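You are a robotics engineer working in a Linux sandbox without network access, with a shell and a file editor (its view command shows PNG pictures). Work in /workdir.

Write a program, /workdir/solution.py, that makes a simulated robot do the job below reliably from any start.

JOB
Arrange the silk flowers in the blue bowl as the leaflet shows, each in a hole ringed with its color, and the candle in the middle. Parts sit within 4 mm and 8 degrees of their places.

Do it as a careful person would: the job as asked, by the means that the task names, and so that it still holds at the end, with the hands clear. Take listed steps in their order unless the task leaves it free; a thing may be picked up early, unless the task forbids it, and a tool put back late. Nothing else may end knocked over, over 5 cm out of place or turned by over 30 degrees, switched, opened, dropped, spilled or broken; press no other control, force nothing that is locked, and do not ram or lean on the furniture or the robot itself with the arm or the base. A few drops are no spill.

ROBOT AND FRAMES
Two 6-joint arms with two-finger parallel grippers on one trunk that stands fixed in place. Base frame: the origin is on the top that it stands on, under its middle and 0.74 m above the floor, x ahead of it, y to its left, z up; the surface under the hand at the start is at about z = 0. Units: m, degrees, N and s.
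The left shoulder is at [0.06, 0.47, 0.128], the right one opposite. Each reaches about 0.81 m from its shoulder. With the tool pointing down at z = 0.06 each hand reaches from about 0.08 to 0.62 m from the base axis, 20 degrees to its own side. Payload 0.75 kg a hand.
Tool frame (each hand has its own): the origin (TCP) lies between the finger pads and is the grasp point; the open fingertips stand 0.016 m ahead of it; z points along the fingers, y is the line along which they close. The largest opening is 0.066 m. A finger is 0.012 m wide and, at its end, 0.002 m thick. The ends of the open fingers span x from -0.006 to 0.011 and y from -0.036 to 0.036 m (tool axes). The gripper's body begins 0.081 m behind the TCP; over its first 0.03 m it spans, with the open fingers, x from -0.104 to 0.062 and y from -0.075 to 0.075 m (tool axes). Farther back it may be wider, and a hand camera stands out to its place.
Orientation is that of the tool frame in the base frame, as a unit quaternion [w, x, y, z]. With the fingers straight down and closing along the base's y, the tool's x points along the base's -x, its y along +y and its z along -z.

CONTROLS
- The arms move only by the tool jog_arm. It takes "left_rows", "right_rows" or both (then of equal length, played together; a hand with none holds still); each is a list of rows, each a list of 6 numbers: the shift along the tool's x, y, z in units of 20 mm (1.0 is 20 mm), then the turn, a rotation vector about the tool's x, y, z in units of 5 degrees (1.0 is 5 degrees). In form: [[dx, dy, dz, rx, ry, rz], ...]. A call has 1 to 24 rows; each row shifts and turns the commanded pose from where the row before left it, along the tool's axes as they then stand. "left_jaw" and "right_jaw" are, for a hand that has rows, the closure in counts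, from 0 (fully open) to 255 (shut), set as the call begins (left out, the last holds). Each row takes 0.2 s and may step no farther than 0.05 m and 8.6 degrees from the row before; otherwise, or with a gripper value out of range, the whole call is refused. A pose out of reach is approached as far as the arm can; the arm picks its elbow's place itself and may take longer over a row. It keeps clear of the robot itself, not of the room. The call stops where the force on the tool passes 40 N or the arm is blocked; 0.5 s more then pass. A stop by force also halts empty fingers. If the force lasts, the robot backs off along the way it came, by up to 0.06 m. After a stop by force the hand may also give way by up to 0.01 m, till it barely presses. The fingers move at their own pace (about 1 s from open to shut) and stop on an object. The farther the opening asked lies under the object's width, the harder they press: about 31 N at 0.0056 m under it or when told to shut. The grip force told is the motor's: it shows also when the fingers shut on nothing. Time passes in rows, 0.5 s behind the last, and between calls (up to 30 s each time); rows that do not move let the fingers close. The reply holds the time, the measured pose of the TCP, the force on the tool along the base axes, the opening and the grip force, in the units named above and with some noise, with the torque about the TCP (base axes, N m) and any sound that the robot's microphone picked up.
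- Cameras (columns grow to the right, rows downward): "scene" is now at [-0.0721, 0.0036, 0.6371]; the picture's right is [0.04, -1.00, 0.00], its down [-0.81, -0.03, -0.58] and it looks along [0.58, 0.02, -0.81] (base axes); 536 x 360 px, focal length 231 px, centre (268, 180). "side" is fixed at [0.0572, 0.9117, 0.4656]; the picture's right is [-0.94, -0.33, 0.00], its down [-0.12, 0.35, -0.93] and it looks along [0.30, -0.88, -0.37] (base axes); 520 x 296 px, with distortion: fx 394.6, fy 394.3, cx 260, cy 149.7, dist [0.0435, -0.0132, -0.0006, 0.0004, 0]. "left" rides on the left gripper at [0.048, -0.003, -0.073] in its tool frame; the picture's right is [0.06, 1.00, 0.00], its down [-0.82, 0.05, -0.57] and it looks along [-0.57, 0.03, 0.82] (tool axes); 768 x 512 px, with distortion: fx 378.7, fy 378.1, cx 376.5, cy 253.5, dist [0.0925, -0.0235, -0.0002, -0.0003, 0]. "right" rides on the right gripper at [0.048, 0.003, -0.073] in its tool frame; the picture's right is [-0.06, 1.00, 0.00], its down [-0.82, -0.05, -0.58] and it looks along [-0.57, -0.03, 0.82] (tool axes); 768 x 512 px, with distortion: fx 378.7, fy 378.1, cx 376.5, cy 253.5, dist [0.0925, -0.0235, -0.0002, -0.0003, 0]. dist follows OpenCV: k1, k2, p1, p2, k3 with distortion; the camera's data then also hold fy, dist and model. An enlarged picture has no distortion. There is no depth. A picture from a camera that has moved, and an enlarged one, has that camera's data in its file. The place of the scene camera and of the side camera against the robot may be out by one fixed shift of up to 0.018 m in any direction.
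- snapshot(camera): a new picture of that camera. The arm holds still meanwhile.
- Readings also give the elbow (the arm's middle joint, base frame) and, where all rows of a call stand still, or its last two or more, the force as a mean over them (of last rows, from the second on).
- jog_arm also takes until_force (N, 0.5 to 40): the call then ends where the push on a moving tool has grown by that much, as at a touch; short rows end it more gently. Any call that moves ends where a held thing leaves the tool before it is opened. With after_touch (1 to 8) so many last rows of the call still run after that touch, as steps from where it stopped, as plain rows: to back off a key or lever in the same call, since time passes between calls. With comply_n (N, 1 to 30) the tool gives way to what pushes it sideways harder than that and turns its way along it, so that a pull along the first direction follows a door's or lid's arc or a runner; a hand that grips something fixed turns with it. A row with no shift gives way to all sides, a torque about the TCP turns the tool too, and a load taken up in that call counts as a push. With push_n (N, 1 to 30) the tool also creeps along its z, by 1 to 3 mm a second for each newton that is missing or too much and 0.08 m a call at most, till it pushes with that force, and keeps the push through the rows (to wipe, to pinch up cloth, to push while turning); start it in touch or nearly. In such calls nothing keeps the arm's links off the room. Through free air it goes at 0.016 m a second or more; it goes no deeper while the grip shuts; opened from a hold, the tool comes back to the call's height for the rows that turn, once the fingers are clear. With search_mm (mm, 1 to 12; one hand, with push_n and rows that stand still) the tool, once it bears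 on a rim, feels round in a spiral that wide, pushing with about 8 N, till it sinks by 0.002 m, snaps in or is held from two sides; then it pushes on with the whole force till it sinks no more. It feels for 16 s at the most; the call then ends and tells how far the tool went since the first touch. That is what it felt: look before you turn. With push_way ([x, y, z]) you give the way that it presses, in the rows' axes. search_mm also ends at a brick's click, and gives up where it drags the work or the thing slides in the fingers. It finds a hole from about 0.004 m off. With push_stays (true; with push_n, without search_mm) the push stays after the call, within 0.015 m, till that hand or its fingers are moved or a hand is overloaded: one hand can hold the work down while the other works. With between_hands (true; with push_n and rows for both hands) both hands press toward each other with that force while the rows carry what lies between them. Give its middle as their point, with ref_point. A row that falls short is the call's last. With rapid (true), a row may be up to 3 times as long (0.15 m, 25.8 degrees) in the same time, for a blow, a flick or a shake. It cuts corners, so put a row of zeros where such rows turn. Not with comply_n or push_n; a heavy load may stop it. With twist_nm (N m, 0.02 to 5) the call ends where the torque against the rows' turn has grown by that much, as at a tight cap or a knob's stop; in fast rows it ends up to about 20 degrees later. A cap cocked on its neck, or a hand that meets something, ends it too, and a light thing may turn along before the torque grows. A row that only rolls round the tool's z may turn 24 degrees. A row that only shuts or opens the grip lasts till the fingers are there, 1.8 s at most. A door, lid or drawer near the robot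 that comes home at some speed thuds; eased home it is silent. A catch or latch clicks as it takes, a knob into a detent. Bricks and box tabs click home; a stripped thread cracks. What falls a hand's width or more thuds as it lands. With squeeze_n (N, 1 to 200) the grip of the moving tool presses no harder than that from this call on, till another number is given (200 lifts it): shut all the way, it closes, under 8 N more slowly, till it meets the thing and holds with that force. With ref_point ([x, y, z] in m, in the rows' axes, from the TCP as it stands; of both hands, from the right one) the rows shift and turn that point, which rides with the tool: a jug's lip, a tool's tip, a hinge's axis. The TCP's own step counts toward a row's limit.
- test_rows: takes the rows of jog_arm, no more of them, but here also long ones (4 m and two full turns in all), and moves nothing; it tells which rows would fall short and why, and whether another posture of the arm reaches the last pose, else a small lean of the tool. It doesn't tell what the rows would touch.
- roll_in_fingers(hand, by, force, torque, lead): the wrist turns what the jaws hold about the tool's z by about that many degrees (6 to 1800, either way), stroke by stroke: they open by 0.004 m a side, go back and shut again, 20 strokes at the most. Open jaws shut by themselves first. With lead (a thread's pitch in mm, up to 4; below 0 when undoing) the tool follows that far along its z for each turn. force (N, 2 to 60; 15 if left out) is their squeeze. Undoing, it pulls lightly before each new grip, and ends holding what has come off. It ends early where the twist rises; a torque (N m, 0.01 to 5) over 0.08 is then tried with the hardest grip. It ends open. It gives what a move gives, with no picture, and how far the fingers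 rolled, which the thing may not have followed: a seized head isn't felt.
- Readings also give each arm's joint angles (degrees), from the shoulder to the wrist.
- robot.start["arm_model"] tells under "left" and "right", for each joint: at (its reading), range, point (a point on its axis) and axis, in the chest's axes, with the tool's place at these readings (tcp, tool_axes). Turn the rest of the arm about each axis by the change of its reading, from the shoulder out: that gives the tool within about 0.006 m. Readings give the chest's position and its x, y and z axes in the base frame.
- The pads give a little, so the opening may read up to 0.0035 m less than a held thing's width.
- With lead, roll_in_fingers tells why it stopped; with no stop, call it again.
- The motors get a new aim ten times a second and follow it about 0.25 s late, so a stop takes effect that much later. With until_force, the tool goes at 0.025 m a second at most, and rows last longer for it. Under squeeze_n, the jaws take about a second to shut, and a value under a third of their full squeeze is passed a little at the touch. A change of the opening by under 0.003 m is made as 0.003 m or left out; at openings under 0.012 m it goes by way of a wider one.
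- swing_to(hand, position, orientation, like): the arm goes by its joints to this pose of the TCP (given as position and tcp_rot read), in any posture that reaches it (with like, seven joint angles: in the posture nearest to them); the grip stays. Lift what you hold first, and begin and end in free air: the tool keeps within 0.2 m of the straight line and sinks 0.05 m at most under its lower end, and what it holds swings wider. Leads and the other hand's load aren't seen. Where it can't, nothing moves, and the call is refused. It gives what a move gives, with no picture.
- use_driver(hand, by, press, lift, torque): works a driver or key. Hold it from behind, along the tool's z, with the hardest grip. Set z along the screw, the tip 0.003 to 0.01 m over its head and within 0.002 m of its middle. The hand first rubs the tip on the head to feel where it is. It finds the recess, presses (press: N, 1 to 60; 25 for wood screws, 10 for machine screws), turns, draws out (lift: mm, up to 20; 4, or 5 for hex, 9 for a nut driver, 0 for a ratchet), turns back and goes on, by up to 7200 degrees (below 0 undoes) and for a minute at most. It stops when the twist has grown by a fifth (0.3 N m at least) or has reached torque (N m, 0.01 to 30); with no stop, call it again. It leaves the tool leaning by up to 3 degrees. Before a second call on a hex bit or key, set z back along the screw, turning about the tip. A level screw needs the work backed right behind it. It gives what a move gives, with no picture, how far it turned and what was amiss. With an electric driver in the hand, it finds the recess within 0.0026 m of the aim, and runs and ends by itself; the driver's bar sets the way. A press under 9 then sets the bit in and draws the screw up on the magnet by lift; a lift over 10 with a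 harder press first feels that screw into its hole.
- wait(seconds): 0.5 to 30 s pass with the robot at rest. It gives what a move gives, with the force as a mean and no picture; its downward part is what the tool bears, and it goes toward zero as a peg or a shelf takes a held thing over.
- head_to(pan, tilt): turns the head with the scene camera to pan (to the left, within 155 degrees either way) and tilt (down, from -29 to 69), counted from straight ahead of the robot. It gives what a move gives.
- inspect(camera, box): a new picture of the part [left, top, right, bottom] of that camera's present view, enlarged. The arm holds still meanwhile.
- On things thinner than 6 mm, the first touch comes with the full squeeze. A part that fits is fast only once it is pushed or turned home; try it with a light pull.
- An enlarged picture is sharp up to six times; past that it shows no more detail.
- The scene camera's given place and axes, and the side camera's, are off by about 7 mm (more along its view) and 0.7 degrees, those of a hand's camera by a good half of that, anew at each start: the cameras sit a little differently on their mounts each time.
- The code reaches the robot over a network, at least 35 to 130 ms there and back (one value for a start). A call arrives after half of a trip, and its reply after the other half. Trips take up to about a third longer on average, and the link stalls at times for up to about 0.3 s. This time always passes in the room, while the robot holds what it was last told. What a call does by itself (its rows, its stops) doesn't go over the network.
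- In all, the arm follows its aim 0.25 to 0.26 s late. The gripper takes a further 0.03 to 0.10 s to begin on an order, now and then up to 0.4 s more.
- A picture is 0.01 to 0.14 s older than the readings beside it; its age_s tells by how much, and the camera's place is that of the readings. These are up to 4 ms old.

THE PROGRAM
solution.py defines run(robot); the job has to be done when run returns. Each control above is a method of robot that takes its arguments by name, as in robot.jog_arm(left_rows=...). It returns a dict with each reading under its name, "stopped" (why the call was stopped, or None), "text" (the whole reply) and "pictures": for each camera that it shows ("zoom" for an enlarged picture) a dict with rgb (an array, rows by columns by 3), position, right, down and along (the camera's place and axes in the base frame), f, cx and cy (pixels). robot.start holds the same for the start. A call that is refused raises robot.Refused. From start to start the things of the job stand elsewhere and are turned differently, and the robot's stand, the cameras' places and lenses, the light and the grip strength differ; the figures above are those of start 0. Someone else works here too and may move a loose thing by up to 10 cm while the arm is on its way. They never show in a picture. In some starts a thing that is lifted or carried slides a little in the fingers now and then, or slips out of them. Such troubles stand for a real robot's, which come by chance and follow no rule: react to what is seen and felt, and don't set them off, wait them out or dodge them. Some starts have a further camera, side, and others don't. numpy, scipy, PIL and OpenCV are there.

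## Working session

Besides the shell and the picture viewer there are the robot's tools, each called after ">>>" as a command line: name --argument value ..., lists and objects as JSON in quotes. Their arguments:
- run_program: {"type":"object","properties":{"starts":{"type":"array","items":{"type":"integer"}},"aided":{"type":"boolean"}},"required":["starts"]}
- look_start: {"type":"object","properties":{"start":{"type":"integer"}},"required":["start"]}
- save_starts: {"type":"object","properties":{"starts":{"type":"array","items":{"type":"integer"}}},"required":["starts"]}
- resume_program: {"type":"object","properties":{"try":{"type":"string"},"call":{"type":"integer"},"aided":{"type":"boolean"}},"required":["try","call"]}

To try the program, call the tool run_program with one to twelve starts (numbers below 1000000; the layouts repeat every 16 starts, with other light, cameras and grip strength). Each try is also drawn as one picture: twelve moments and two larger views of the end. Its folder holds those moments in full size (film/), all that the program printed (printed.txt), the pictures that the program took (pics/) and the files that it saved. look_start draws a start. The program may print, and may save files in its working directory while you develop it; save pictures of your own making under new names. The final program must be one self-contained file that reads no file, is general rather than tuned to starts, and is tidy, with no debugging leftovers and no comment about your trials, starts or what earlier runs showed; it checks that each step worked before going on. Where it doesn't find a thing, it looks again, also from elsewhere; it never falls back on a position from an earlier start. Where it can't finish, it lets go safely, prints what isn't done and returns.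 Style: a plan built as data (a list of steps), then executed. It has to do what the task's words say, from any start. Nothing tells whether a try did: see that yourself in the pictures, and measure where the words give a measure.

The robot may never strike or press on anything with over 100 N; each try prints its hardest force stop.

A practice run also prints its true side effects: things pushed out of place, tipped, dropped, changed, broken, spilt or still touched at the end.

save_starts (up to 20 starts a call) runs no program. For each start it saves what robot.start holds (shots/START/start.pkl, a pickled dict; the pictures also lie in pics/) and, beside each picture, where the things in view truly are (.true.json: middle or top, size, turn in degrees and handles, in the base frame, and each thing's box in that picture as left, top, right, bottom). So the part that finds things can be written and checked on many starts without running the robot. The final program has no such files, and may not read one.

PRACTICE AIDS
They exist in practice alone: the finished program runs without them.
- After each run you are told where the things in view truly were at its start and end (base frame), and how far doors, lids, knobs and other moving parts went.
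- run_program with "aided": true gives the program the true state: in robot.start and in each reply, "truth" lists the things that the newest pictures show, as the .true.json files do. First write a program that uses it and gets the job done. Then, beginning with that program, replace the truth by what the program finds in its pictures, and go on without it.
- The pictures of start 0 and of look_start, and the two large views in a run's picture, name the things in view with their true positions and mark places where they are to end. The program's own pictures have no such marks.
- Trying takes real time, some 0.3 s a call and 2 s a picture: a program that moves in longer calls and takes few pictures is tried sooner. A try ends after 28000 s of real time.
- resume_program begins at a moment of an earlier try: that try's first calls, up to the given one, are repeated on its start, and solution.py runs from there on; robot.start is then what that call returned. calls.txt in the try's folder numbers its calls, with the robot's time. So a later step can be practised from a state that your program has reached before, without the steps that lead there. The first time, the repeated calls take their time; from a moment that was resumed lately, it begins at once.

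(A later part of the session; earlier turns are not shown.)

```bash
cd /workdir/dev; cat s3_find.py
```

```text
# ---------------------------------------------------------------- finding things in the pictures

def contrast(view, colour, inside, outside, either=False):
    """Evidence for edges of a coloured thing, and the most that it could be in this view.

    Each edge has some points that should show the colour and some that should not (or either of which should not).
    """
    values, seen = view.colour(colour, np.stack(np.broadcast_arrays(*inside, *outside)))
    clear = 1 - (np.min if either else np.max)(values[len(inside):], 0)
    return np.sum(seen.all(0) * (values[:len(inside)].mean(0) - 0.35) * clear, -1), 0.65 * seen.all(0).sum(-1)


def climb(score, spread, rounds=12, count=140):
    """The small change, of about that spread, with the best score (cross-entropy search)."""
    best, scatter = np.zeros(len(spread)), np.diag(spread)
    for _ in range(rounds):
        trials = best + RNG.normal(size=(count, len(spread))) @ scatter.T
        trials[0] = best
        elite = trials[np.argsort(score(trials))[-count // 8:]]
        scatter = np.linalg.cholesky(0.7 * (elite - best).T @ (elite - best) / len(elite) + 0.2 * scatter @ scatter.T)
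        best = elite.mean(0)
    return best


@dataclass
class Outline:
    """Edge of a thing that stands on the table: points on it, and the ways out of the thing from there."""
    colour: str
    edge: np.ndarray
    outward: np.ndarray
    solid_below: bool = True

    def evidence(self, views, frames, margin):
        inside, outside = (apply(frames, self.edge + self.outward * m) for m in (-margin, margin))
        outside = [outside, outside * (1, 1, 0)] if self.solid_below else [outside]
        return np.sum([contrast(view, self.colour, [inside], outside, either=True) for view in views], 0)

    def refine(self, views, frame):
        """The frame that fits best near the given one, and how well it fits (0 to 1)."""
        def frames(x):
            return frame @ pose(rot_z(x[..., 2]), x * (1, 1, 0))

        frame = frames(climb(lambda x: sum(self.evidence(views, frames(x), m)[0] for m in (0.003, 0.007)), (0.006, 0.006, 0.05), 8))
        score, most = self.evidence(views, frame, 0.007)
        return frame, score / max(most, 0.4 * len(self.edge))

    def search(self, view, turns, taken=()):
        """The best fit on the whole table, away from the solids that are taken."""
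        x, y = grid(*[np.arange(low, high, 0.008) for low, high in zip(TABLE_LOW, TABLE_HIGH)])
        places = np.stack([x, y, 0 * x], -1)
        middles = places + UP * self.edge[:, 2].min()
        places = places[(view.colour(self.colour, middles + 0.005 * UP)[0] > 0.3) & (gaps(middles, taken) > 0.025)]
        if not len(places):
            return pose(), 0.0
        frames = pose(rot_z(np.radians(turns))[:, None], places).reshape(-1, 4, 4)
        scores = np.concatenate([self.evidence([view], part, 0.011)[0] for part in np.array_split(frames, len(turns))])
        return self.refine([view], frames[scores.argmax()])


def round_outline(colour, radius, height, solid_below):
    outward = direction(np.arange(24) * np.pi / 12)
    return Outline(colour, outward * radius + UP * height, outward, solid_below)


def holder_outline(length):
    sides = [((x * length, y * HOLDER_WIDTH / 2), (0, y)) for x in np.linspace(-0.45, 0.45, round(length / 0.02)) for y in (-1, 1)]
    ends = [((x * length / 2, y), (x, 0)) for y in np.linspace(-0.018, 0.018, 5) for x in (-1, 1)]
    return Outline("pine", *[np.c_[part, np.full(len(part), z)] for part, z in zip(zip(*sides + ends), (HOLDER_HEIGHT, 0))])


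def leaflet_outline():
    lower = [((0, y * LEAFLET_WIDTH, 0), (0, 0, -1)) for y in np.linspace(-0.47, 0.47, 20)]
    sides = [((0, y * LEAFLET_WIDTH / 2, z), (0, y, 0)) for z in np.linspace(0.01, 0.08, 5) for y in (-1, 1)]
    return Outline("white", *[np.array(part) @ rot_y(LEAFLET_LEAN).T for part in zip(*lower + sides)], False)


BOWL_OUTLINE = round_outline("blue", 0.063, BOWL_HEIGHT, False)
FROG_OUTLINE = round_outline("green", FROG_RADIUS, FROG_HEIGHT, True)
HOLDER_OUTLINES = {length: holder_outline(length) for length in HOLDER_LENGTHS}
LEAFLET_OUTLINE = leaflet_outline()
RECESS_RADIUS = 0.0563    # where the dark wall of the bowl's recess meets its light chamfer


def find_holders(view, taken):
    holders = []
    while True:
        fits = [(*outline.search(view, np.arange(0, 180, 7.5), taken + holders), length) for length, outline in HOLDER_OUTLINES.items()]
        frame, fit, length = max(fits, key=lambda f: f[1] * f[2] ** 0.3)
        if fit < 0.65:
            return holders
        holders.append(Box(frame @ shift(z=HOLDER_HEIGHT / 2), (length, HOLDER_WIDTH, HOLDER_HEIGHT)))


def fit_recess(views, bowl):
    """Middle of the edge of the bowl's recess, and how clearly the edge shows (0 to 1)."""
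    outward, middle = direction(np.arange(60) * np.pi / 30), np.r_[bowl, BOWL_HEIGHT]

    def score(x, margin):
        points = (middle + x)[..., None, None, :] + outward[:, None] * (RECESS_RADIUS + np.array([[-margin], [margin]]))
        lights = np.array([view.sample(view.tones[2], points)[0] for view in views])
        return np.clip((lights[..., 1] - lights[..., 0]) / 0.3, -0.5, 1).mean((0, -1))

    rough = np.stack(grid(*[np.arange(-0.014, 0.015, 0.002)] * 2, (-0.006, -0.003, 0, 0.003, 0.006)), -1)
    middle = middle + rough[score(rough, 0.0017).argmax()]
    middle = middle + climb(lambda x: score(x, 0.0007) + score(x, 0.0014), (0.001, 0.001, 0.002))
    return middle, score(np.zeros(3), 0.0014)


def stick_evidence(views, kind, tips, axes):
    """Evidence for parts of that kind at those places: [stem, lower end, head] by [found, most]."""
    stations = np.linspace(0.005, kind.bare, 20)[:, None]
    radius = np.interp(stations, (0, kind.length), (kind.stem_radius, min(kind.stem_radius, kind.head_radius)))
    margin = np.tile([[0.0014], [0.003]], (10, 1))
    ring_x, ring_y = direction(np.arange(16) * np.pi / 8).T[:2, :, None]
    tips, axes, total = tips[..., None, :], axes[..., None, :], 0
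    for view in views:
        sight = unit(tips + axes * kind.head / 2 - view.eye)
        across = unit(np.cross(axes, sight))
        along = np.cross(sight, across)
        sine = np.sum(axes * along, -1, keepdims=True)
        cosine = np.sqrt(np.maximum(1 - sine ** 2, 0))
        stem = [[tips + axes * stations + across * side * (radius + m) for side in (-1, 1)] for m in (-margin, margin)]
        end = tips + across * np.linspace(-0.4, 0.4, 6)[:, None] * kind.stem_radius - along * 0.8 * kind.stem_radius * cosine
        if kind is CANDLE:
            head = [[tips + axes * (kind.length + m) + across * ring_x[:6] * 0.001] for m in (-0.008, 0.004)]
        else:
            rim = across * ring_x * kind.head_radius + along * ring_y * np.hypot(kind.head_half * sine, kind.head_radius * cosine)
            head = [[tips + axes * kind.head + rim * scale] for scale in (0.7, 1.3)]
        total = total + np.array([contrast(view, kind.stem_colour, *stem),
                                  contrast(view, kind.stem_colour, [end + along * margin[:6]], [end - along * margin[:6]]),
                                  contrast(view, kind.head_colour, *head)])
    return total


def resting_score(kind, tips, axes):
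    """Favours a part that lies on the table over one that is propped up, and bars one that goes through it."""
    low_end, high_end = tips[..., 2] - kind.stem_radius, tips[..., 2] + axes[..., 2] * kind.head - kind.head_radius
    sunk = np.maximum(-0.006 - np.minimum(low_end, high_end), 0)
    return sum(2.5 / (1 + (end / 0.006) ** 2) for end in (low_end, high_end)) - 2000 * sunk


def refine_stick(views, stick, prior=resting_score, spread=0.004):
    """The part as it fits the views best, near where it is thought to be."""
    kind, frame = stick.kind, stick.frame()

    def place(x):
        tips = stick.tip + x[..., :3] @ frame[:3, :3].T
        return tips, unit(stick.head + x[..., [3, 4, 2]] @ frame[:3, :3].T - tips)

    def score(x):
        return stick_evidence(views, kind, *place(x))[:, 0].sum(0) + prior(kind, *place(x))

    best = climb(score, np.full(5, spread))
    found, most = stick_evidence(views, kind, *place(best)).T
    return Stick(kind, *place(best), score(best), found / np.maximum(most, (8, 2, 4)))


def views_of(views, points, share=0.3):
    return [view for view in views if view.colour("green", np.asarray(points))[1].mean() >= share]


def head_spots(views, kind, solids, low, high):
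    """Points at which the views agree on a spot of the head's colour, the clearest first."""
    levels = np.r_[kind.head_radius, np.arange(0.034, 0.06 if kind is CANDLE else 0.17, 0.012)]
    points = np.stack(np.meshgrid(*[np.arange(a, b, 0.007) for a, b in zip(low, high)], levels, indexing="ij"), -1)
    votes = 0.1 * (levels == levels[0]) - 2 * points[..., 2]
    for view in views:
        values, seen = view.colour(kind.head_colour, points, 0.4 * kind.head_radius)
        votes += seen * (values - 0.15)
    peaks = (votes == maximum_filter(votes, 5)) & (votes > 0.2)
    spots = points[peaks][np.argsort(-votes[peaks])]
    return spots[gaps(spots, solids) > 0.003]


def sticks_through(views, kind, spot):
    """The likeliest one or two places of a part whose head (of the candle: any piece) is at the spot."""
    bearing, rise, at = grid(np.radians(np.arange(0, 360, 4)), np.radians(np.r_[kind.lying_slope, np.arange(-86, 91, 8)]),
                             np.linspace(0.01, 0.18, 12) if kind is CANDLE else [kind.head])
    axes = direction(bearing, rise)
    tips = spot - axes * at[:, None]
    keep = (tips[:, 2] > -0.008) & (tips[:, 2] + axes[:, 2] * kind.head > -0.004)
    tips, axes = tips[keep], axes[keep]
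    points = tips[:, None] + axes[:, None] * np.linspace(0.004, kind.length if kind is CANDLE else kind.head - 0.03, 10)[:, None]
    scores = 0.3 * resting_score(kind, tips, axes).clip(0)
    for view in views:
        values, seen = view.colour(kind.stem_colour, points, 0.003)
        scores += np.sum(seen * (np.minimum(values, 0.4) - 0.12), -1)
    first = scores.argmax()
    second = np.where(angle_between(axes, axes[first]) > 25, scores, -np.inf).argmax()
    return [Stick(kind, tips[n], axes[n]) for n in (first, second) if n == first or scores[n] > 0.6 * scores[first]]


def candle_in_holders(views, holders):
    """The likeliest place of a candle that stands in one of the holders."""
    tips = np.vstack([apply(h.frame, np.stack(grid(np.arange(-h.half[0], h.half[0], 0.003), (-0.006, 0, 0.006), (0,)), -1))
                      for h in holders]) * (1, 1, 0) + 0.007 * UP
    near = views_of(views, tips + 0.1 * UP, 0.01)
    return Stick(CANDLE, tips[stick_evidence(near, CANDLE, tips, UP + 0 * tips)[:, 0].sum(0).argmax()], UP) if near else None


def standing_score(kind, tips, axes):
    """Favours a part that stands upright in a holder."""
    return 12 - 0.05 * angle_between(axes, UP) ** 2 - ((tips[..., 2] - 0.007) / 0.003) ** 2


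def find_sticks(views, kind, table, count, low=TABLE_LOW, high=TABLE_HIGH):
    """Up to so many loose parts of that kind between the corners low and high, the surest first."""
    solids, found = table.fixed_solids() + ROBOT_SOLIDS, []

    def consider(guesses, prior):
        near = views_of(views, guesses[0].at(np.linspace(0, kind.length, 10)), 0.1)
        if near:
            stick = max((refine_stick(near, guess, prior) for guess in guesses), key=lambda s: s.score)
            balls = stick.balls()
            support = np.minimum(balls[:, 2], gaps(balls[:, :3], solids)) - balls[:, 3]
            placed = any(norm(stick.head - other.head) < 0.02 for other in table.placed())
            if stick.plausible and support.min() < 0.012 and not placed:
                found.append(stick)

    standing = candle_in_holders(views, table.holders) if kind is CANDLE and table.holders else None
    if standing:
        consider([standing], standing_score)
    if not found:
        for spot in head_spots(views, kind, solids, low, high)[:count + 5]:
            if all(norm(spot - stick.head) > 0.02 for stick in found):
                consider(sticks_through(views, kind, spot), resting_score)
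    kept = []
    for stick in sorted(found, key=lambda s: -s.score):
        if all(norm(stick.head - other.head) > 0.025 and norm(stick.tip - other.tip) > 0.008 for other in kept):
            kept.append(stick)
    return kept[:count]
```

```bash
cd /workdir/dev; cat s4_cell.py; echo ------; cat col1.py; echo ------; cat load.py; echo -----; cat feas.py; echo ----; cat tsticks.py; echo ---; cat sheet.py
```

```text
# ---------------------------------------------------------------- moving about and looking

TABLE_LOW, TABLE_HIGH = np.array([0.0, -0.64]), np.array([0.74, 0.68])
HEAD_TILT = 58
ABOVE_FINGERS = np.radians(17)    # a hand camera looks at things this far above its picture's middle


class Cell:
    """The robot at its table. One arm works at a time while the other is parked."""

    def __init__(self, robot):
        self.robot, self.table, self.rng = robot, Table(), np.random.default_rng(0)
        self.arms = [Arm(robot, "left"), Arm(robot, "right")]
        self.cameras = {arm: Camera(robot, arm.name, arm) for arm in self.arms}
        self.head = Camera(robot, "scene")
        self.overview = None

    def other(self, arm):
        return self.arms[arm is self.arms[0]]

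    def obstacles(self, arm, **left_out):
        return self.table.solids(**left_out) + ROBOT_SOLIDS + self.other(arm).solids(PARKED)

    def get_ready(self):
        for arm in self.arms:
            arm.grip(FULL_OPENING)
            arm.move([PARKED], 0.045)
        self.robot.head_to(pan=0, tilt=HEAD_TILT)
        self.overview = self.head.snapshot()

    def park(self, arm):
        if effort(arm.q, PARKED) > 0.15:
            self.follow_path(arm, PARKED)

    def travel(self, arm, goal):
        self.park(self.other(arm))
        self.follow_path(arm, goal)

    def follow_path(self, arm, goal):
        for margin in (0.035, 0.02, 0.01):
            path = find_path(arm, arm.q, goal, arm.hand(), self.obstacles(arm), margin, self.rng)
            if path:
                return arm.move(path, 0.045, rests=1)
        raise Setback(f"the {arm.name} arm has no free way")

    def viewpoints(self, arm, aims, points, distances, rises, count=2500):
        """Postures in which the arm's camera faces one of the aims; the camera's places; which points it sees."""
        draw, camera = self.rng.uniform, self.cameras[arm]
        back = direction(draw(0, 2 * np.pi, count), np.radians(draw(*rises, count)))
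        eyes = self.rng.choice(aims, count) + back * draw(*distances, (count, 1))
        frames = frame_along(eyes, -back, (1, 0, 0)) @ pose(rot_z(draw(0, 2 * np.pi, count)) @ rot_x(-ABOVE_FINGERS))
        q = arm.backward(frames @ inverse(camera.mount))
        keep = np.flatnonzero(joint_room(q) > 4)[:300]
        keep = keep[arm.clearance(q[keep], arm.hand(), self.obstacles(arm)) > 0.045]
        q, eyes, local = q[keep], eyes[keep, None], apply(inverse(frames[keep]), points)
        seen = np.all(np.abs(local[..., :2]) < local[..., 2:] * camera.half_field, -1)
        seen &= ranges(np.zeros(3), unit(local), finger_solids(inverse(camera.mount), arm.opening)) == FAR
        seen &= ranges(eyes, unit(points - eyes), self.table.fixed_solids() + ROBOT_SOLIDS) > norm(local) - 0.012
        return q, eyes, seen

    def hand_view(self, arm, q):
        self.travel(arm, q)
        return self.cameras[arm].snapshot()

    def head_view(self, points):
        return self.head.enlarge(self.overview, np.asarray(points))
------

import pickle,time,builtins
LOG=open('dev.txt','w')
def say(*a): builtins.print(*a,file=LOG,flush=True)
def box_points(c,h): return np.asarray(c)+np.stack(grid(*[(-1,1)]*3),-1)*h
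def run(robot):
    np.set_printoptions(precision=3,suppress=True,linewidth=170)
    c=Cell(robot); tb=c.table; rec=[]; truth={}
    snap=robot.snapshot
    def keep(v,tag): rec.append(dict(tag=tag,cam=v.camera.name,rgb=cv2.imencode('.png',v.rgb)[1],given=v.given,focal=v.focal,centre=v.centre,bend=v.bend,q=[a.backward(a.read_pose) for a in c.arms],opening=[a.opening for a in c.arms])); return v
    c.get_ready(); keep(c.overview,'overview')
    for x in robot.start['truth']+robot.snapshot(camera='scene')['truth']: truth[(x['name'],tuple(np.round(x['centre'],2)))]=x
    for t in truth.values():
        p=np.array(t['centre']); n=t['name']
        if 'bowl' in n: tb.bowl=p[:2]
        elif 'frog' in n: tb.frog=pose(rot_z(np.radians(t['yaw'])),[*p[:2],0.03])
        elif 'holder' in n: tb.holders.append(Box(pose(rot_z(np.radians(t['yaw'])),p),t['size']))
        elif 'leaflet' in n: tb.leaflet=pose(rot_z(np.radians(t['yaw']+90)),[*p[:2],0])@shift(-0.0965)
        elif 'candle' in n: tb.loose.append(Stick(CANDLE,np.array([*p[:2],0.007]),UP))
        elif t['tilt']<70 or t['tilt']>100: tb.loose.append(Stick(MUM,np.array([*p[:2],0.007]),UP))
    xs=np.linspace(TABLE_LOW[0],TABLE_HIGH[0],3); ys=np.linspace(TABLE_LOW[1],TABLE_HIGH[1],4)
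    for i in range(2):
        for j in range(3): keep(c.head_view(np.stack(grid(xs[i:i+2],ys[j:j+2],(0,0.06)),-1)),'tile')
    keep(c.head_view(box_points([*tb.bowl,0.05],0.09)),'bowlzoom')
    sg=[sight_rings(keep(c.head_view(box_points(tb.frog[:3,3],0.07)),'cal'),tb.frog,0.04,10)]
    for arm,n,dist in ((c.arms[0],7,(0.17,0.36)),(c.arms[1],6,(0.2,0.45))):
        pts=apply(tb.frog,RING_PLACES*1.2); q,eyes,seen=c.viewpoints(arm,[tb.frog[:3,3]],pts,dist,(40,88),6000); q=q[seen.all(-1)]; say(arm.name,len(q))
        if not len(q): continue
        ch=[q[effort(q,arm.q).argmin()]]
        while len(ch)<n: ch.append(q[np.min([norm(q-x) for x in ch],0).argmax()])
        while ch:
            x=ch.pop(int(np.argmin([effort(x,arm.q) for x in ch]))); t0=time.process_time()
            s=sight_rings(keep(c.hand_view(arm,x),'cal'),tb.frog,0.04,10); say(np.degrees(x).round(),len(s.rings),'lag',np.degrees(x-arm.q).round(1),round(time.process_time()-t0,1))
            if len(s.rings)>=4: sg.append(s); pl=[[tb.frog,sg]]; calibrate([*c.cameras.values(),c.head],pl); tb.frog=pl[0][0]
        pl=[[tb.frog,sg]]; calibrate([*c.cameras.values(),c.head],pl); tb.frog=pl[0][0]; c.overview.frame=c.head.locate(c.overview.given)
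        say('miss',np.array([s.miss(tb.frog)*1000 for s in sg]),np.degrees(arm.offset),tb.frog[:3,3])
        if arm is c.arms[0]:
            pts=apply(shift(*tb.bowl,0.071),direction(np.arange(8)*np.pi/4)*0.06); q,eyes,seen=c.viewpoints(arm,[[*tb.bowl,0.07]],pts,(0.2,0.28),(60,90)); q=q[seen.all(-1)]
            for k in range(2):
                keep(c.hand_view(arm,q[effort(q,arm.q).argmin()]),'bowl'); q=q[effort(q,arm.q)>0.5]
                if not len(q): break
    pts=np.stack(grid(np.arange(0.05,0.7,0.045),np.arange(-0.58,0.62,0.045),[0.02]),-1); pts=pts[gaps(pts,tb.fixed_solids()+ROBOT_SOLIDS)>0.01]
    times=np.zeros(len(pts))
    for arm in c.arms[::-1]:
        for k in range(4):
            mine=(pts[:,1]-0.02)*arm.sign<0
            q,eyes,seen=c.viewpoints(arm,pts[mine],pts,(0.32,0.45),(60,90)); worth=(seen*0.25**times*(0.3+mine)*np.clip(0.42/norm(pts-eyes),0,1)**3).sum(-1); i=(worth/(1+0.1*effort(q,arm.q))).argmax()
            keep(c.hand_view(arm,q[i]),'survey'); times+=seen[i]*(norm(pts-eyes[i])<0.6); say('survey',arm.name,len(q),round(worth[i]),(times>0).mean().round(2),(times>1).mean().round(2))
    for a in c.arms: c.park(a)
    for x in robot.snapshot(camera='scene')['truth']: truth[(x['name'],tuple(np.round(x['centre'],2)))]=x
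    pickle.dump(dict(rec=rec,truth=list(truth.values()),offset=[a.offset for a in c.arms],error={k.name:k.error for k in [*c.cameras.values(),c.head]},frog=tb.frog),open('col.pkl','wb'))
------
import os,pickle,time,json,sys; sys.path.insert(0,'/workdir/dev'); os.chdir('/workdir/dev')
PARTS=[p for p in ('s1_base.py','s2_sight.py','s3_find.py') if os.path.exists(p)]
exec(compile(''.join(open(p).read() for p in PARTS),'parts','exec'))
np.set_printoptions(precision=1,suppress=True,linewidth=190)
from sheet import sheet
class R: pass
def load(s,calibrated=True):
    D=pickle.load(open(f'../data/col{s}.pkl','rb')); r=R(); r.start=pickle.load(open(f'../shots/{s}/start.pkl','rb'))
    arms=[Arm(r,n) for n in ('left','right')]; cams={a.name:Camera(r,a.name,a) for a in arms}; cams['scene']=Camera(r,'scene')
    if calibrated:
        for a,o in zip(arms,D['offset']): a.offset=o
        for n,c in cams.items(): c.error=D['error'][n]
    V=[]
    for x in D['rec']:
        g=x['given']; v=View(cams[x['cam']],dict(rgb=cv2.imdecode(x['rgb'],1),right=g[:3,0],down=g[:3,1],along=g[:3,2],position=g[:3,3],f=x['focal'][0],fy=x['focal'][1],cx=x['centre'][0]+.5,cy=x['centre'][1]+.5,dist=x['bend']),[]); v.tag=x['tag']
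        v.blockers=list(ROBOT_SOLIDS)
        for a,q,o in zip(arms,x['q'],x['opening']): v.blockers+=finger_solids(a.forward(q+a.offset),o) if a.name==x['cam'] else a.solids(q+a.offset)
        V.append(v)
    tb=Table()
    for t in D['truth']:
        p=np.array(t['centre']); n=t['name']
        if 'bowl' in n: tb.bowl=p[:2]
        elif 'frog' in n: tb.frog=pose(rot_z(np.radians(t['yaw'])),[*p[:2],0.03])
        elif 'holder' in n: tb.holders.append(Box(pose(rot_z(np.radians(t['yaw'])),p),t['size']))
        elif 'leaflet' in n: tb.leaflet=pose(rot_z(np.radians(t['yaw']+90)),[*p[:2],0])@shift(-0.0965)
    return D,V,tb,cams
-----
exec(open('s1_base.py').read())
import json,time
def truth(s):
    th={}
    for c in ['scene','left','right','side']:
        for x in json.load(open(f'/workdir/shots/{s}/pics/000_{c}.true.json'))['things']: th[(x['name'],tuple(x['centre']))]=x
    return list(th.values())
def grasp(s,th,psi,flip):
    u=direction(psi); z=-(np.cos(th)[...,None]*UP+np.sin(th)[...,None]*u); x=flip[...,None]*(-np.sin(th)[...,None]*UP+np.cos(th)[...,None]*u)
    return frame_along(np.multiply.outer(s+0*th,UP),z,x)@pose(position=-PAD)
if __name__=='__main__':
  arms=[Kinematics('left'),Kinematics('right')]
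  for s in (0,6,10,12,2,15):
    T=truth(s); tb=Table(); b=[t for t in T if 'bowl' in t['name']][0]; tb.bowl=np.array(b['centre'][:2])
    for t in T:
        if 'holder' in t['name']: tb.holders.append(Box(pose(rot_z(np.radians(t['yaw'])),t['centre']),t['size']))
        if 'leaflet' in t['name']: tb.leaflet=pose(rot_z(np.radians(t['yaw']+90)),[*t['centre'][:2],0])@shift(-0.0965)
        if 'candle' in t['name']: tb.loose.append(Stick(CANDLE,np.array([*t['centre'][:2],0.007]),UP))
    print('start',s,tb.bowl)
    for yaw in (0,30,60,90):
        tb.frog=pose(rot_z(np.radians(yaw)),[*tb.bowl,0.077]); line=''
        for hole in HOLES:
            tb.filled=[h for h in HOLES if h is not hole and (FLOWERS+(CANDLE,)).index(h.kind)<=(FLOWERS+(CANDLE,)).index(hole.kind)]
            k=hole.kind; th,psi,fl=grid(np.radians([30,45,60,75]),np.radians(np.arange(0,360,15)),[1,-1.])
            G=grasp(k.head,th,psi,fl); P=tb.frog@hole.frame()@shift(z=np.array([-0.033,0.01,0.05]))[None]@G[:,None]
            for a in arms:
                q=a.backward(P); ok=stroke_room(q)>3; c=np.full(len(q),-1.)
                c[ok]=a.clearance(q[ok],hand_balls(2*k.head_radius+0.008),tb.solids()+ROBOT_SOLIDS).min(-1)
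                line+=''.join(('B' if n==2 else '+' if p else '-' if n else '.') for n,p in [(int(((c>0.005)&(th==t)&(fl==1)).any())+int(((c>0.005)&(th==t)&(fl==-1)).any()),((c>0.005)&(th==t)&(fl==1)).any()) for t in np.unique(th)])+('/' if a is arms[0] else '  ')
        print('%3d'%yaw,line)
----
exec(open('/workdir/dev/load.py').read())
np.set_printoptions(precision=2)
def match(D,st):
    c=st.at(st.kind.length/2); t=min([t for t in D['truth'] if st.kind.name.split()[-1] in t['name']],key=lambda t:norm(t['centre']-c))
    return t,(c-t['centre'])*1000,np.degrees(np.arccos(st.axis[2]))-t['tilt']
if __name__=='__main__':
  tags=sys.argv[1].split(','); OUT={}
  for s in map(int,sys.argv[2:]):
    D,V,tb,c=load(s); V=[v for v in V if v.tag in tags]; t0=time.time()
    if tb.leaflet is None: tb.leaflet=LEAFLET_OUTLINE.search(load(s)[1][0],np.arange(-40,41,4),ROBOT_SOLIDS)[0]
    for v in V: v.blockers+=tb.fixed_solids()
    line=f'{s}'; OUT[s]=[]
    for k in FLOWERS+(CANDLE,):
        F=find_sticks(V,k,tb,1 if k is CANDLE else 3); line+=f' |{k.name[0]}{len(F)}'; ids=set(); OUT[s]+=[(k.name,f.tip,f.axis) for f in F]
        for st in F:
            t,e,dt=match(D,st); bad=norm(e)>15 or abs(dt)>6 or id(t) in ids; ids.add(id(t))
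            line+=f" {norm(e):.0f}" + (f"!!{e.round()} dt{dt:.0f} sc{st.score:.0f} fit{st.fit} at{st.head}" if bad else f"/{st.fit[[0,2]].min():.1f}")
    print(line,f'{time.time()-t0:.0f}s',flush=True)
    pickle.dump(OUT[s],open(f'../data/sticks{s}.pkl','wb'))
---
import pickle,cv2,numpy as np,sys
def sheet(ims,cols,w,path='/tmp/a.png'):
    h=int(w*2/3); ims=[cv2.resize(i,(w,h),interpolation=cv2.INTER_AREA) for i in ims]
    while len(ims)%cols: ims.append(0*ims[0])
    cv2.imwrite(path,np.vstack([np.hstack(ims[i:i+cols]) for i in range(0,len(ims),cols)])[...,::-1])
if __name__=='__main__':
    D=pickle.load(open(sys.argv[1]+'/col.pkl','rb'))
    sheet([cv2.imdecode(r['rgb'],1) for r in D['rec'] if r['tag'] in sys.argv[2].split(',')],int(sys.argv[3]),int(sys.argv[4]))
```

```bash
cd /workdir; ls; ls runs | tail -30; ls runs/012_start0 runs/012_start0/pics | head -60; cat dev/exp5.py; echo; cat dev/exp6.py
```

```text
data
dev
pics
runs
shots
solution.py
start0
002_start1
003_start12
004_start0
005_start10
005_start26
005_start9
006_start10
007_start10
008_start10
009_start10
009_start6
010_start12
011_start0
011_start1
011_start2
011_start3
011_start4
011_start5
011_start6
011_start7
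012_start10
012_start11
012_start13
012_start14
012_start15
012_start8
012_start9
def run(robot):
    b=Bot(robot); h='left'
    park={h:np.radians([0,-25,85,0,100,0]) for h in SIGN}
    for k in SIGN: jgo(b,k,park[k])
    def tru(name,X):
        zoom(b,np.array(X),0.1,name); t=min([t for t in b.log[-1]['truth'] if name.split()[0] in t['name']],key=lambda t:np.linalg.norm(np.array(t['centre'])-X)); return t
    def line(A,B,n,servo=True,tag=''):
        qc=qnear(b,h,b.cmd[h]); off=qc-qnear(b,h,rpose(b.last,h))
        for k in range(1,n+1):
            T=sh(A,(B[:3,3]-A[:3,3])*k/n); q=qnear(b,h,T)-OFF[h]
            rows=rows_between(b.cmd[h],fk(h,q+off)); b.last=robot.jog_arm(left_rows=rows); b.cmd[h]=fk(h,q+off)
            print('L',tag,k,*diff(T,truetool(b.last,h)),b.last['left_force'],b.last['left_gripper_width'],b.last['stopped'],[l for l in b.last['text'].split('\n') if 'sound' in l or 'heard' in l])
            if servo: off=qnear(b,h,b.cmd[h])-qnear(b,h,rpose(b.last,h))
    G=aim([0.19,0.105,0.049],[0,0,-1],[-0.4,1,0])@pose(np.eye(3),[-0.002,0,0])
    tj(b,h,sh(G,[0,0,0.1]),left_jaw=60); tgo(b,h,sh(G,[0,0,0.03]),fix=1); line(sh(G,[0,0,0.03]),G,5,tag='down')
    b.go(h,b.cmd[h],nmin=7,left_jaw=255); print('GRIP',b.last[h+'_gripper_width'],b.last[h+'_gripper_force'])
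    tgo(b,h,sh(G,[0,0,0.11]),fix=1); b.snap(h,'frog held'); tru('frog lifted',[0.19,0.105,0.14])
    P=pose(rz(0.6)@G[:3,:3],np.array([0.423,0.072,0.049+0.04])+rz(0.6)@(G[:3,3]-[0.19,0.105,0.049]))
    tj(b,h,sh(P,[0,0,0.07])); tgo(b,h,sh(P,[0,0,0.06]),fix=1); line(sh(P,[0,0,0.06]),sh(P,[0,0,0.036]),6,tag='frog hover'); t=tru('frog hover',[0.423,0.072,0.1])
    line(sh(P,[0,0,0.036]),sh(P,[0,0,-0.008]),11,False,'frog in')
    b.go(h,b.cmd[h],nmin=5,left_jaw=80); tgo(b,h,sh(P,[0,0,0.1]),fix=0); jgo(b,h,park[h]); t=tru('frog in',[0.423,0.072,0.07])
    fc=np.array(t['centre'])+[0,0,0.003]; fy=np.radians(t['yaw'])
    for c,hd,k,miss in (([0.241,0.329,0.016],-12,0,0.0),([0.348,0.279,0.016],-101+0,1,0.003)):
        a=np.radians(hd); t=np.radians(78); ax=np.array([np.cos(a)*np.sin(t),np.sin(a)*np.sin(t),np.cos(t)]); H=np.array(c)+ax*0.041
        up=unit([0,0,1]-ax*ax[2]); th=np.radians(45); z=-ax*np.cos(th)-up*np.sin(th); G=aim(H,z,-ax)@pose(np.eye(3),[-0.002,0,-0.002])
        tj(b,h,sh(G,[0,0,0.14]),left_jaw=0); tgo(b,h,G@pose(np.eye(3),[0,0,-0.04]),fix=1); tgo(b,h,G,step=0.01)
        b.go(h,b.cmd[h],nmin=7,left_jaw=255); print('GRIP',b.last[h+'_gripper_width'],b.last[h+'_gripper_force']); tgo(b,h,sh(G,[0,0,0.2]),fix=0)
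        F=np.linalg.inv(G)@aim(H-ax*0.1005,ax,up)
        a=fy+k*2*np.pi/3; er=np.array([np.cos(a),np.sin(a),0]); hx=er*np.sin(np.radians(24))+[0,0,np.cos(np.radians(24))]; mouth=fc+er*0.0445
        c=[aim(mouth,hx,er)@pose(rz(r),[0,0,0])@np.linalg.inv(F) for r in np.arange(0,6.28,0.1)]
        c=[T for T in c if ik(h,sh(T,hx*0.06)) and ik(h,sh(T,-hx*0.03)) and ik(h,sh(T,hx*0.06))[0][2]>0.6 and ik(h,T)[0][4]>0.3 and T[0,2]>-0.1]; W=min(c,key=lambda T:T[2,2])
        tj(b,h,sh(W,hx*0.06)); tgo(b,h,sh(W,hx*0.03),fix=1); t=tru('white hover',mouth+hx*0.09); e=np.array(t['centre'])-(truetool(b.last,h)@F@[0,0,0.0595,1])[:3]; print('offset',e)
        W=sh(W,-e+np.cross(hx,er)*miss); line(sh(W,hx*0.03),sh(W,hx*0.003),7,tag='hover'); tru('white mouth',mouth+hx*0.03); b.snap(h,'mouth')
        line(sh(W,hx*0.003),sh(W,-hx*0.033),9,False,'in'); t=tru('white pushed',mouth+hx*0.03); b.snap(h,'pushed')
        b.go(h,b.cmd[h],nmin=5,left_jaw=30); b.go(h,b.cmd[h]@pose(np.eye(3),[0,0,-0.06]),step=0.02); jgo(b,h,park[h]); t=tru('white in',mouth+hx*0.03); d=np.array(t['centre'])-mouth; print('along',d@hx,'side',d-hx*(d@hx))
    z=unit([0.5,0,-0.866]); G=aim([0.443,0.417,0.165],z,[-1,0,0])@pose(np.eye(3),[-0.002,0,-0.002])
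    tj(b,h,G@pose(np.eye(3),[0,0,-0.08]),left_jaw=40); tgo(b,h,G,step=0.01); b.go(h,b.cmd[h],nmin=7,left_jaw=255); print('GRIP',b.last[h+'_gripper_width'],b.last[h+'_gripper_force'])
    line(G,sh(G,[0,0,0.04]),5,False,'pull'); tgo(b,h,sh(G,[0,0,0.15]),fix=0); tru('candle up',[0.443,0.417,0.25]); b.snap(h,'candle')
    F=np.linalg.inv(G)@pose(np.eye(3),[0.443,0.417,0.007]); W=pose(rz(-0.8),fc+[0,0,0.024])@np.linalg.inv(F); up=np.array([0,0,1.])
    tj(b,h,sh(W,up*0.08)); tgo(b,h,sh(W,up*0.03),fix=1); t=tru('candle hover',fc+up*0.15); e=np.array(t['centre'])-(truetool(b.last,h)@F@[0,0,0.095,1])[:3]; print('offset',e); W=sh(W,-e)
    line(sh(W,up*0.03),sh(W,up*0.003),7,tag='hover'); line(sh(W,up*0.003),sh(W,-up*0.045),12,False,'in'); tru('candle pushed',fc+up*0.1)
    b.go(h,b.cmd[h],nmin=5,left_jaw=30); b.go(h,b.cmd[h]@pose(np.eye(3),[0,0,-0.06]),step=0.02); jgo(b,h,park[h]); tru('candle in',fc+up*0.1)
    b.save()

def run(robot):
    b=Bot(robot); rng=np.random.default_rng(3); out=[]
    park={h:np.radians([0,-25,85,0,100,0]) for h in SIGN}
    for k in SIGN: jgo(b,k,park[k])
    def play(h,qs):
        rows=[]
        for q in qs: T=fk(h,q); rows+=rows_between(b.cmd[h],T,0.049,8.5); b.cmd[h]=T
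        b.last=robot.jog_arm(**{h+'_rows':rows}); return qnear(b,h,rpose(b.last,h))
    tipo=np.array([0.0707,0,0.0707,1])
    for h in SIGN:
        n=0
        while n<5:
            tip=np.array([rng.uniform(0.22,0.42),rng.uniform(-0.05,0.18),0.12]); a=rng.uniform(0,6.28); hx=np.array([0.4*np.cos(a),0.4*np.sin(a),0.917])
            W=aim(tip,hx,rng.normal(size=3))@np.linalg.inv(aim(tipo[:3],-tipo[:3],[0,1,0]))
            s=[[q for q in ik(h,sh(W,hx*d)) if q[4]>0.3 and q[2]>0.55] for d in (0.04,0,-0.03)]
            if not all(s) or W[2,2]>-0.6 or abs(s[1][0][5])>2.5: continue
            n+=1; Q=lambda d:min(ik(h,sh(W,hx*d)),key=lambda q:np.abs(q-s[1][0]).max()); q0=Q(0)
            def err(q,d=0):
                e=(fk(h,q)@tipo-W@tipo)[:3]-hx*d; return np.linalg.norm(e-hx*(e@hx))*1000,e@hx*1000
            def rec(tag,q,qc,d=0): out.append((h,n,tag,*err(q,d),np.degrees(q-Q(d)),np.degrees(qc-Q(d)))); print(h,n,tag,np.round(err(q,d),1),np.round(out[-1][-2],2),np.round(out[-1][-1],2))
            jgo(b,h,Q(0.04)); off=np.zeros(6)
            for i in range(6):
                q=play(h,[q0+off]); rec(f'A{i}',q,q0+off); off+=0.8*(q0-q)
            off=np.zeros(6)
            for i in range(4):
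                q=play(h,[Q(d)+off for d in (0.015,0.03,0.03,0.025,0.02,0.015,0.01,0.005,0)]); rec(f'C{i}',q,q0+off)
                if i<3: off+=(q0-q)
            for d in (-0.006,-0.012,-0.02): q=play(h,[Q(d)+off]); rec(f'Cin{d}',q,Q(d)+off,d)
            off=np.zeros(6); amp=np.radians([1.0,1.5,1.5,1.0,1.0,1.0])
            for i in range(4):
                q=play(h,[q0+off+amp*k for k in (1,1,-0.75,-0.75,0.55,0.55,-0.4,-0.4,0.25,0.25,-0.12,-0.12,0,0)]); rec(f'B{i}',q,q0+off); off+=(q0-q)
            jgo(b,h,Q(0.04)+[0,-0.15,0,0,0,0])
        jgo(b,h,park[h])
    pickle.dump(out,open('out.pkl','wb'))ls: cannot access 'runs/012_start0': No such file or directory
ls: cannot access 'runs/012_start0/pics': No such file or directory
```

View /workdir/start0/pics/000_scene.png

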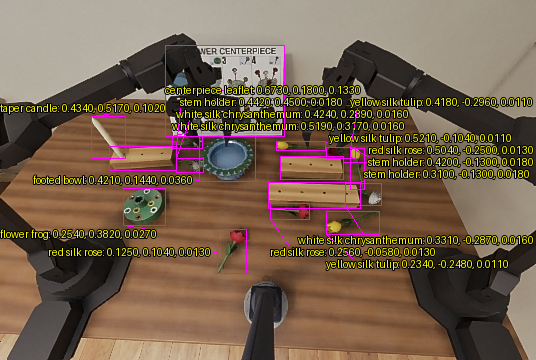

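View /workdir/start0/pics/000_left.png

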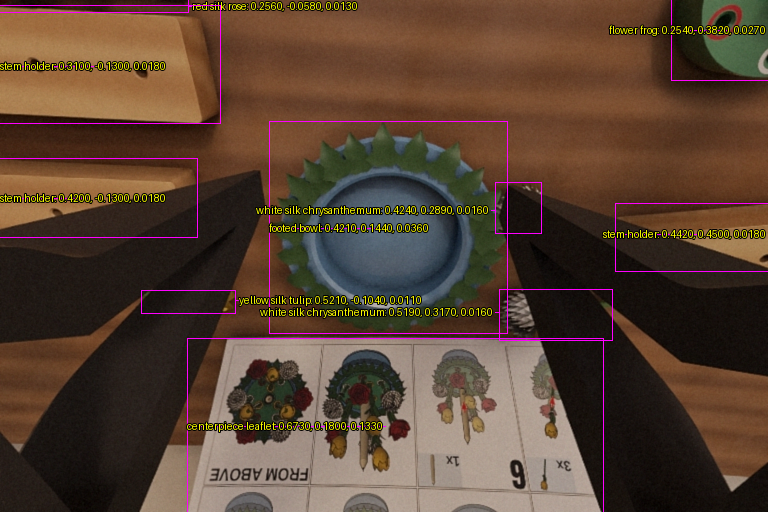

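```bash
cd /workdir/runs; ls; for d in 008_start10 009_start10; do echo == $d; ls $d $d/pics | head -50 | tr '\n' ' '; echo; cut -c1-220 $d/printed.txt | head -110; done
```

```text
002_start1
003_start12
004_start0
005_start10
005_start26
005_start9
006_start10
007_start10
008_start10
009_start10
009_start6
010_start12
011_start0
011_start1
011_start2
011_start3
011_start4
011_start5
011_start6
011_start7
012_start10
012_start11
012_start13
012_start14
012_start15
012_start8
012_start9
== 008_start10
008_start10: calls.txt dev.txt film film.png pics printed.txt solution.py  008_start10/pics: 000_left.json 000_left.png 000_right.json 000_right.png 000_scene.json 000_scene.png 000_side.json 000_side.png 017_left.json 017_left.png 018_zoom.json 018_zoom.png 029_zoom.json 029_zoom.png 047_zoom.json 047_zoom.png 062_zoom.json 062_zoom.png 071_zoom.json 071_zoom.png 072_left.json 072_left.png 083_zoom.json 083_zoom.png 084_left.json 084_left.png 089_zoom.json 089_zoom.png 104_zoom.json 104_zoom.png 
Traceback (most recent call last):
  File "solution.py", line 134, in run
    W=sh(W,-e+np.cross(hx,er)*miss); line(sh(W,hx*0.03),sh(W,hx*0.003),7,tag='hover'); tru('white mouth',mouth+hx*0.03); b.snap(h,'mouth')
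                                     ~~~~^^^^^^^^^^^^^^^^^^^^^^^^^^^^^^^^^^^^^^^^^^^^
  File "solution.py", line 111, in line
    T=sh(A,(B[:3,3]-A[:3,3])*k/n); q=qnear(b,h,T)-OFF[h]
                                     ~~~~~^^^^^^^
  File "solution.py", line 91, in qnear
    def qnear(b,h,T): return min(ik(h,T),key=lambda q:np.abs(q-rq(b.last,h)).max())
                             ~~~^^^^^^^^^^^^^^^^^^^^^^^^^^^^^^^^^^^^^^^^^^^^^^^^^^^
ValueError: min() iterable argument is empty
== 009_start10
009_start10: calls.txt dev.txt film film.png out.pkl pics printed.txt solution.py  009_start10/pics: 000_left.json 000_left.png 000_right.json 000_right.png 000_scene.json 000_scene.png 000_side.json 000_side.png 
```

```bash
cd /workdir/runs; cut -c1-200 008_start10/dev.txt | head -90; head -30 008_start10/calls.txt | cut -c1-200
```

```text
left q [  0. -25.  85.   0. 100.   0.] dq [-2.3  0.5 -0.5  1.9  0.3 -1.2] err [1.6 3.3 0.3] [-1.19  0.19  0.14]
right q [  0. -25.  85.   0. 100.   0.] dq [-1.6  0.1 -0.2  1.4  0.2 -0.7] err [-0.2 -2.1  0.2] [ 0.98  0.08 -0.29]
left q [71.  7. 96. -2. 75.  4.] dq [ 0.  -0.6 -0.3 -0.3 -0.   0.1] err [ 1.  -0.5  5.7] [-0.81 -0.57 -0.01]
left err [ 2.7 -1.   6.5] [-0.52 -0.72 -0.01] F [0.7, -0.7, 1.1] w 0.05 t 9.8 pics [] 0.5
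left err [ 3.9 -0.9  5.4] [-0.44 -0.73  0.15] F [0.0, -0.6, 0.6] w 0.05 t 10.5 pics [] 0.4
  true err [ 1.1  0.1 -1.1] [ 0.09 -0.02  0.16]
L down 1 [0.8 0.3 0.2] [ 0.03 -0.13  0.18] [0.6, -1.1, 1.2] 0.05 None []
L down 2 [-0.4 -0.3 -0.7] [ 0.19 -0.1  -0.05] [0.4, -0.1, 1.7] 0.05 None []
L down 3 [-1.3 -0.2 -0.3] [-0.26  0.03 -0.18] [-0.4, 0.1, 0.8] 0.05 None []
L down 4 [-1.5  0.   0.5] [-0.35  0.09 -0.16] [0.2, -1.3, 0.9] 0.05 None []
L down 5 [-1.7  0.1 -0.8] [ 0.29  0.21 -0.14] [1.0, 0.4, 0.8] 0.05 None []
left err [ 0.9 -1.   3.2] [-0.3  -0.63 -0.1 ] F [-1.2, 0.9, 0.6] w 0.0274 t 16.8 pics [] 2.1
GRIP 0.0274 28.1
left err [ -0.6   2.3 -15.9] [ 2.05  0.42 -0.18] F [0.0, -1.0, -7.4] w 0.0274 t 17.9 pics [] 1.5
left err [ -0.4   1.9 -15.4] [ 2.56  0.21 -0.21] F [-0.1, 0.1, -7.2] w 0.0274 t 18.7 pics [] 0.9
  true err [0.1 0.2 0.6] [ 0.52 -0.2  -0.05]
pic left frog held 1.0
pic scene frog lifted 0.4
frog lifted [('flower', [0.192, 0.104, 0.14], 63.0, 1)]
left q [48. 42. 40. -2. 97. 16.] dq [-0.5 -0.1  1.6  0.  -0.4 -0.4] err [ 0.9  5.8 -6.4] [0.8  0.67 0.04]
left err [ 1.9  3.2 -5.5] [0.51 0.52 0.1 ] F [2.8, -1.7, -5.7] w 0.0274 t 21.4 pics [] 0.9
left err [ -0.2   3.  -11.2] [1.16 1.12 0.1 ] F [-2.3, 2.7, -6.8] w 0.0274 t 22.2 pics [] 0.9
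  true err [-2.1 -0.2 -5.6] [ 0.65  0.61 -0.01]
L frog hover 1 [-0.5 -2.4 -1.4] [ 0.05  0.18 -0.11] [2.1, -2.3, -5.9] 0.0274 None []
L frog hover 2 [-0.5 -2.6 -2.2] [ 0.05  0.18 -0.09] [2.1, -4.6, -5.0] 0.0274 None []
L frog hover 3 [-2.1 -0.5 -7.7] [0.25 0.49 0.08] [5.4, -5.9, -5.2] 0.0274 None []
L frog hover 4 [-0.3  2.  -3.6] [ 0.69  0.36 -0.06] [1.6, -1.7, -6.6] 0.0274 None []
L frog hover 5 [ 2.3 -0.6  3.8] [-0.42 -0.64 -0.05] [4.3, -5.6, -5.1] 0.0274 None []
L frog hover 6 [0.8 0.6 1.4] [-0.05 -0.15 -0.03] [5.4, -6.5, -6.6] 0.0274 None []
pic scene frog hover 0.4
frog hover [('footed', [0.423, 0.072, 0.036], 13.0, 0), ('flower', [0.426, 0.071, 0.105], 98.0, 1)]
L frog in 1 [ 0.4  1.  -1.7] [-0.02 -0.04 -0.1 ] [6.0, -5.9, -5.3] 0.0274 None []
L frog in 2 [0.8 0.8 0.6] [-0.19 -0.23 -0.08] [5.3, -5.2, -5.2] 0.0274 None []
L frog in 3 [0.1 1.  3. ] [-0.19 -0.23 -0.07] [4.0, -4.7, -4.7] 0.0274 None []
L frog in 4 [-0.4  0.9  6.1] [-0.3  -0.2  -0.06] [2.4, -2.4, -1.6] 0.0274 None []
L frog in 5 [-0.5  0.9  9.9] [-0.62 -0.47 -0.05] [1.1, -0.8, 0.8] 0.0274 None []
L frog in 6 [-0.5  1.  13.6] [-0.65 -0.58 -0.05] [-0.6, -1.7, 3.6] 0.0274 None []
L frog in 7 [-1.   1.5 17.3] [-0.92 -0.74 -0.03] [-1.0, 0.9, 4.6] 0.0274 None []
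L frog in 8 [-1.2  1.5 20.6] [-0.92 -0.74 -0.02] [-2.2, 2.5, 6.0] 0.0274 None []
L frog in 9 [-1.3  1.6 24.1] [-1.27 -1.12 -0.01] [-3.5, 4.1, 9.8] 0.0274 None []
L frog in 10 [-1.   1.8 27.5] [-1.27 -1.12  0.  ] [-5.7, 5.3, 11.3] 0.0274 None []
L frog in 11 [-2.   2.  30.8] [-1.27 -1.12  0.01] [-8.2, 7.4, 11.8] 0.0274 None []
left err [-1.3 -1.5  2.1] [ 0.01  0.08 -0.35] F [-2.6, 2.6, -0.2] w 0.0455 t 37.4 pics [] 1.2
left err [-2.1 -0.5  1. ] [-0.01  0.17 -0.31] F [-3.5, 4.0, -1.9] w 0.0455 t 38.6 pics [] 0.6
  true err [-2.  -0.5  1. ] [-0.02  0.17 -0.32]
left q [  0. -25.  85.   0. 100.   0.] dq [-1.7  0.2  0.2  1.8 -0.3 -0.9] err [ 1.5  1.5 -2.1] [-1.28  0.08  0.01]
pic scene frog in 0.4
frog in [('footed', [0.423, 0.071, 0.036], 12.0, 0), ('flower', [0.422, 0.071, 0.074], 96.0, 0)]
left q [ 29.   5. 103.   7. 103.  17.] dq [-0.5 -0.5 -1.   0.1  0.3 -0.9] err [4.1 0.1 6.4] [-1.18 -0.93 -0.19]
left err [ 2.  -3.8  7.3] [-0.76 -0.43  0.33] F [0.6, -0.2, 0.6] w 0.0659 t 45.2 pics [] 0.7
left err [ 1.8 -4.4  5.7] [-0.93 -0.66  0.14] F [0.2, -0.2, 1.5] w 0.0659 t 45.9 pics [] 0.4
  true err [-0.2 -0.4 -1.6] [-0.16 -0.24 -0.17]
left err [ 3.8 -2.4  4.8] [-0.65 -0.57  0.13] F [0.4, -0.2, 1.2] w 0.0659 t 47.3 pics [] 0.7
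left err [ 4.3 -3.2  4.2] [-0.97 -0.48  0.33] F [0.9, 0.0, 1.3] w 0.0659 t 48.1 pics [] 0.4
left err [ 3.8 -2.6  2.7] [-1.04 -0.49  0.2 ] F [1.2, -0.4, -0.3] w 0.0659 t 48.9 pics [] 0.4
  true err [-0.5  0.6 -1.4] [-0.07 -0.02 -0.12]
left err [ 3.5 -2.3  2.9] [-0.86 -0.41  0.4 ] F [1.3, 0.8, 4.4] w 0.0348 t 51.2 pics [] 1.6
GRIP 0.0348 26.2
left err [-0.3 -1.7 -5.3] [-0.01  0.64 -0.64] F [-0.1, -0.1, -1.4] w 0.0348 t 53.0 pics [] 1.6
  true err [-0.3 -1.7 -5.2] [-0.03  0.63 -0.63]
left q [ 47.  32.  46. -17. 115. 136.] dq [-0.2  0.1 -0.7  0.4  0.3 -0.9] err [0.2 0.4 2.2] [-0.33  0.45 -0.52]
left err [3.1 0.9 5.6] [-0.57 -0.28 -0.15] F [0.2, 0.7, 1.4] w 0.0348 t 57.4 pics [] 0.7
left err [3.2 0.7 3. ] [-0.52 -0.14  0.2 ] F [0.8, -1.0, 1.6] w 0.0348 t 58.1 pics [] 0.6
  true err [ 0.1 -0.2 -2.6] [0.06 0.15 0.36]
pic scene white hover 0.4
white hover [('white ', [0.415, 0.148, 0.155], 94.0, 24)]
offset [ 0.00137732 -0.00331005 -0.00118336]
L hover 1 [ 0.3 -1.  -6.6] [0.63 0.63 0.15] [3.4, -2.1, 2.2] 0.0348 None []
L hover 2 [ 0.  -0.3 -3.6] [ 0.47  0.2  -0.25] [3.0, -3.7, 0.8] 0.0348 None []
L hover 3 [-1.  -0.1  0.4] [-0.11  0.27 -0.33] [4.1, -4.1, 0.8] 0.0348 None []
L hover 4 [-0.3  0.7  3.9] [-0.3  -0.25  0.16] [2.4, -1.5, 0.5] 0.0348 None []
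L hover 5 [1.3 1.  3.7] [-0.62 -0.62  0.28] [1.6, -2.3, 0.8] 0.0348 None []
L hover 6 [-1.4 -0.4  3.5] [-0.2  -0.41 -0.25] [-2.3, 1.5, 0.2] 0.0348 None []
L hover 7 [-0.9 -0.5 -0.1] [ 0.11 -0.06 -0.25] [-0.4, 1.4, -0.2] 0.0348 None []
pic scene white mouth 0.4
white mouth [('footed', [0.423, 0.071, 0.036], 12.0, 0), ('flower', [0.422, 0.071, 0.074], 96.0, 0), ('white ', [0.414, 0.14, 0.133], 93.0, 23)]
pic left mouth 1.0
L in 1 [-0.9  0.3 -1.4] [0.58 0.4  0.09] [-0.5, 1.6, -1.2] 0.0348 None []
L in 2 [-0.   1.   0.6] [0.28 0.22 0.06] [-1.2, 2.4, 1.3] 0.0348 None []
L in 3 [1.1 1.1 1.3] [0.12 0.   0.27] [0.3, 0.1, 1.0] 0.0348 None []
L in 4 [0.9 1.1 1.3] [-0.05  0.01  0.21] [0.5, -0.1, 2.0] 0.0348 None []
L in 5 [0.8 1.3 0.8] [0.2  0.11 0.15] [-1.1, 0.4, 0.2] 0.0348 None []
L in 6 [0.8 1.3 0.4] [0.28 0.2  0.18] [-0.9, 0.7, 0.5] 0.0348 None []
L in 7 [ 0.2  1.4 -0.7] [0.51 0.48 0.07] [-2.8, 2.7, 0.0] 0.0348 None []
L in 8 [0.7 1.9 1. ] [0.53 0.43 0.32] [-1.1, 1.9, 2.7] 0.0348 None []
L in 9 [0.5 3.3 4.6] [0.37 0.26 0.37] [-2.0, 2.0, 6.7] 0.0348 None []
pic scene white pushed 0.4
white pushed [('footed', [0.423, 0.071, 0.036], 12.0, 0), ('flower', [0.422, 0.071, 0.074], 96.0, 0), ('white ', [0.417, 0.129, 0.106], 94.0, 24)]
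pic left pushed 0.9
left err [2.4 0.5 4.3] [-0.59 -0.37  0.07] F [1.3, -0.7, 1.5] w 0.0577 t 73.5 pics [] 1.6
1 2.8 s jog_arm
2 5.6 s jog_arm
3 8.8 s jog_arm
4 9.8 s jog_arm
5 10.5 s jog_arm
6 11.3 s jog_arm
7 12.1 s jog_arm
8 12.8 s jog_arm
9 13.6 s jog_arm
10 14.4 s jog_arm
11 16.8 s jog_arm
12 17.9 s jog_arm
13 18.7 s jog_arm
14 18.8 s snapshot
15 18.9 s inspect
16 20.6 s jog_arm
17 21.4 s jog_arm
18 22.2 s jog_arm
19 22.9 s jog_arm
20 23.7 s jog_arm
21 24.6 s jog_arm
22 25.4 s jog_arm
23 26.2 s jog_arm
24 26.9 s jog_arm
25 27.0 s inspect
26 27.8 s jog_arm
27 28.6 s jog_arm
28 29.4 s jog_arm
29 30.2 s jog_arm
30 31.0 s jog_arm
```

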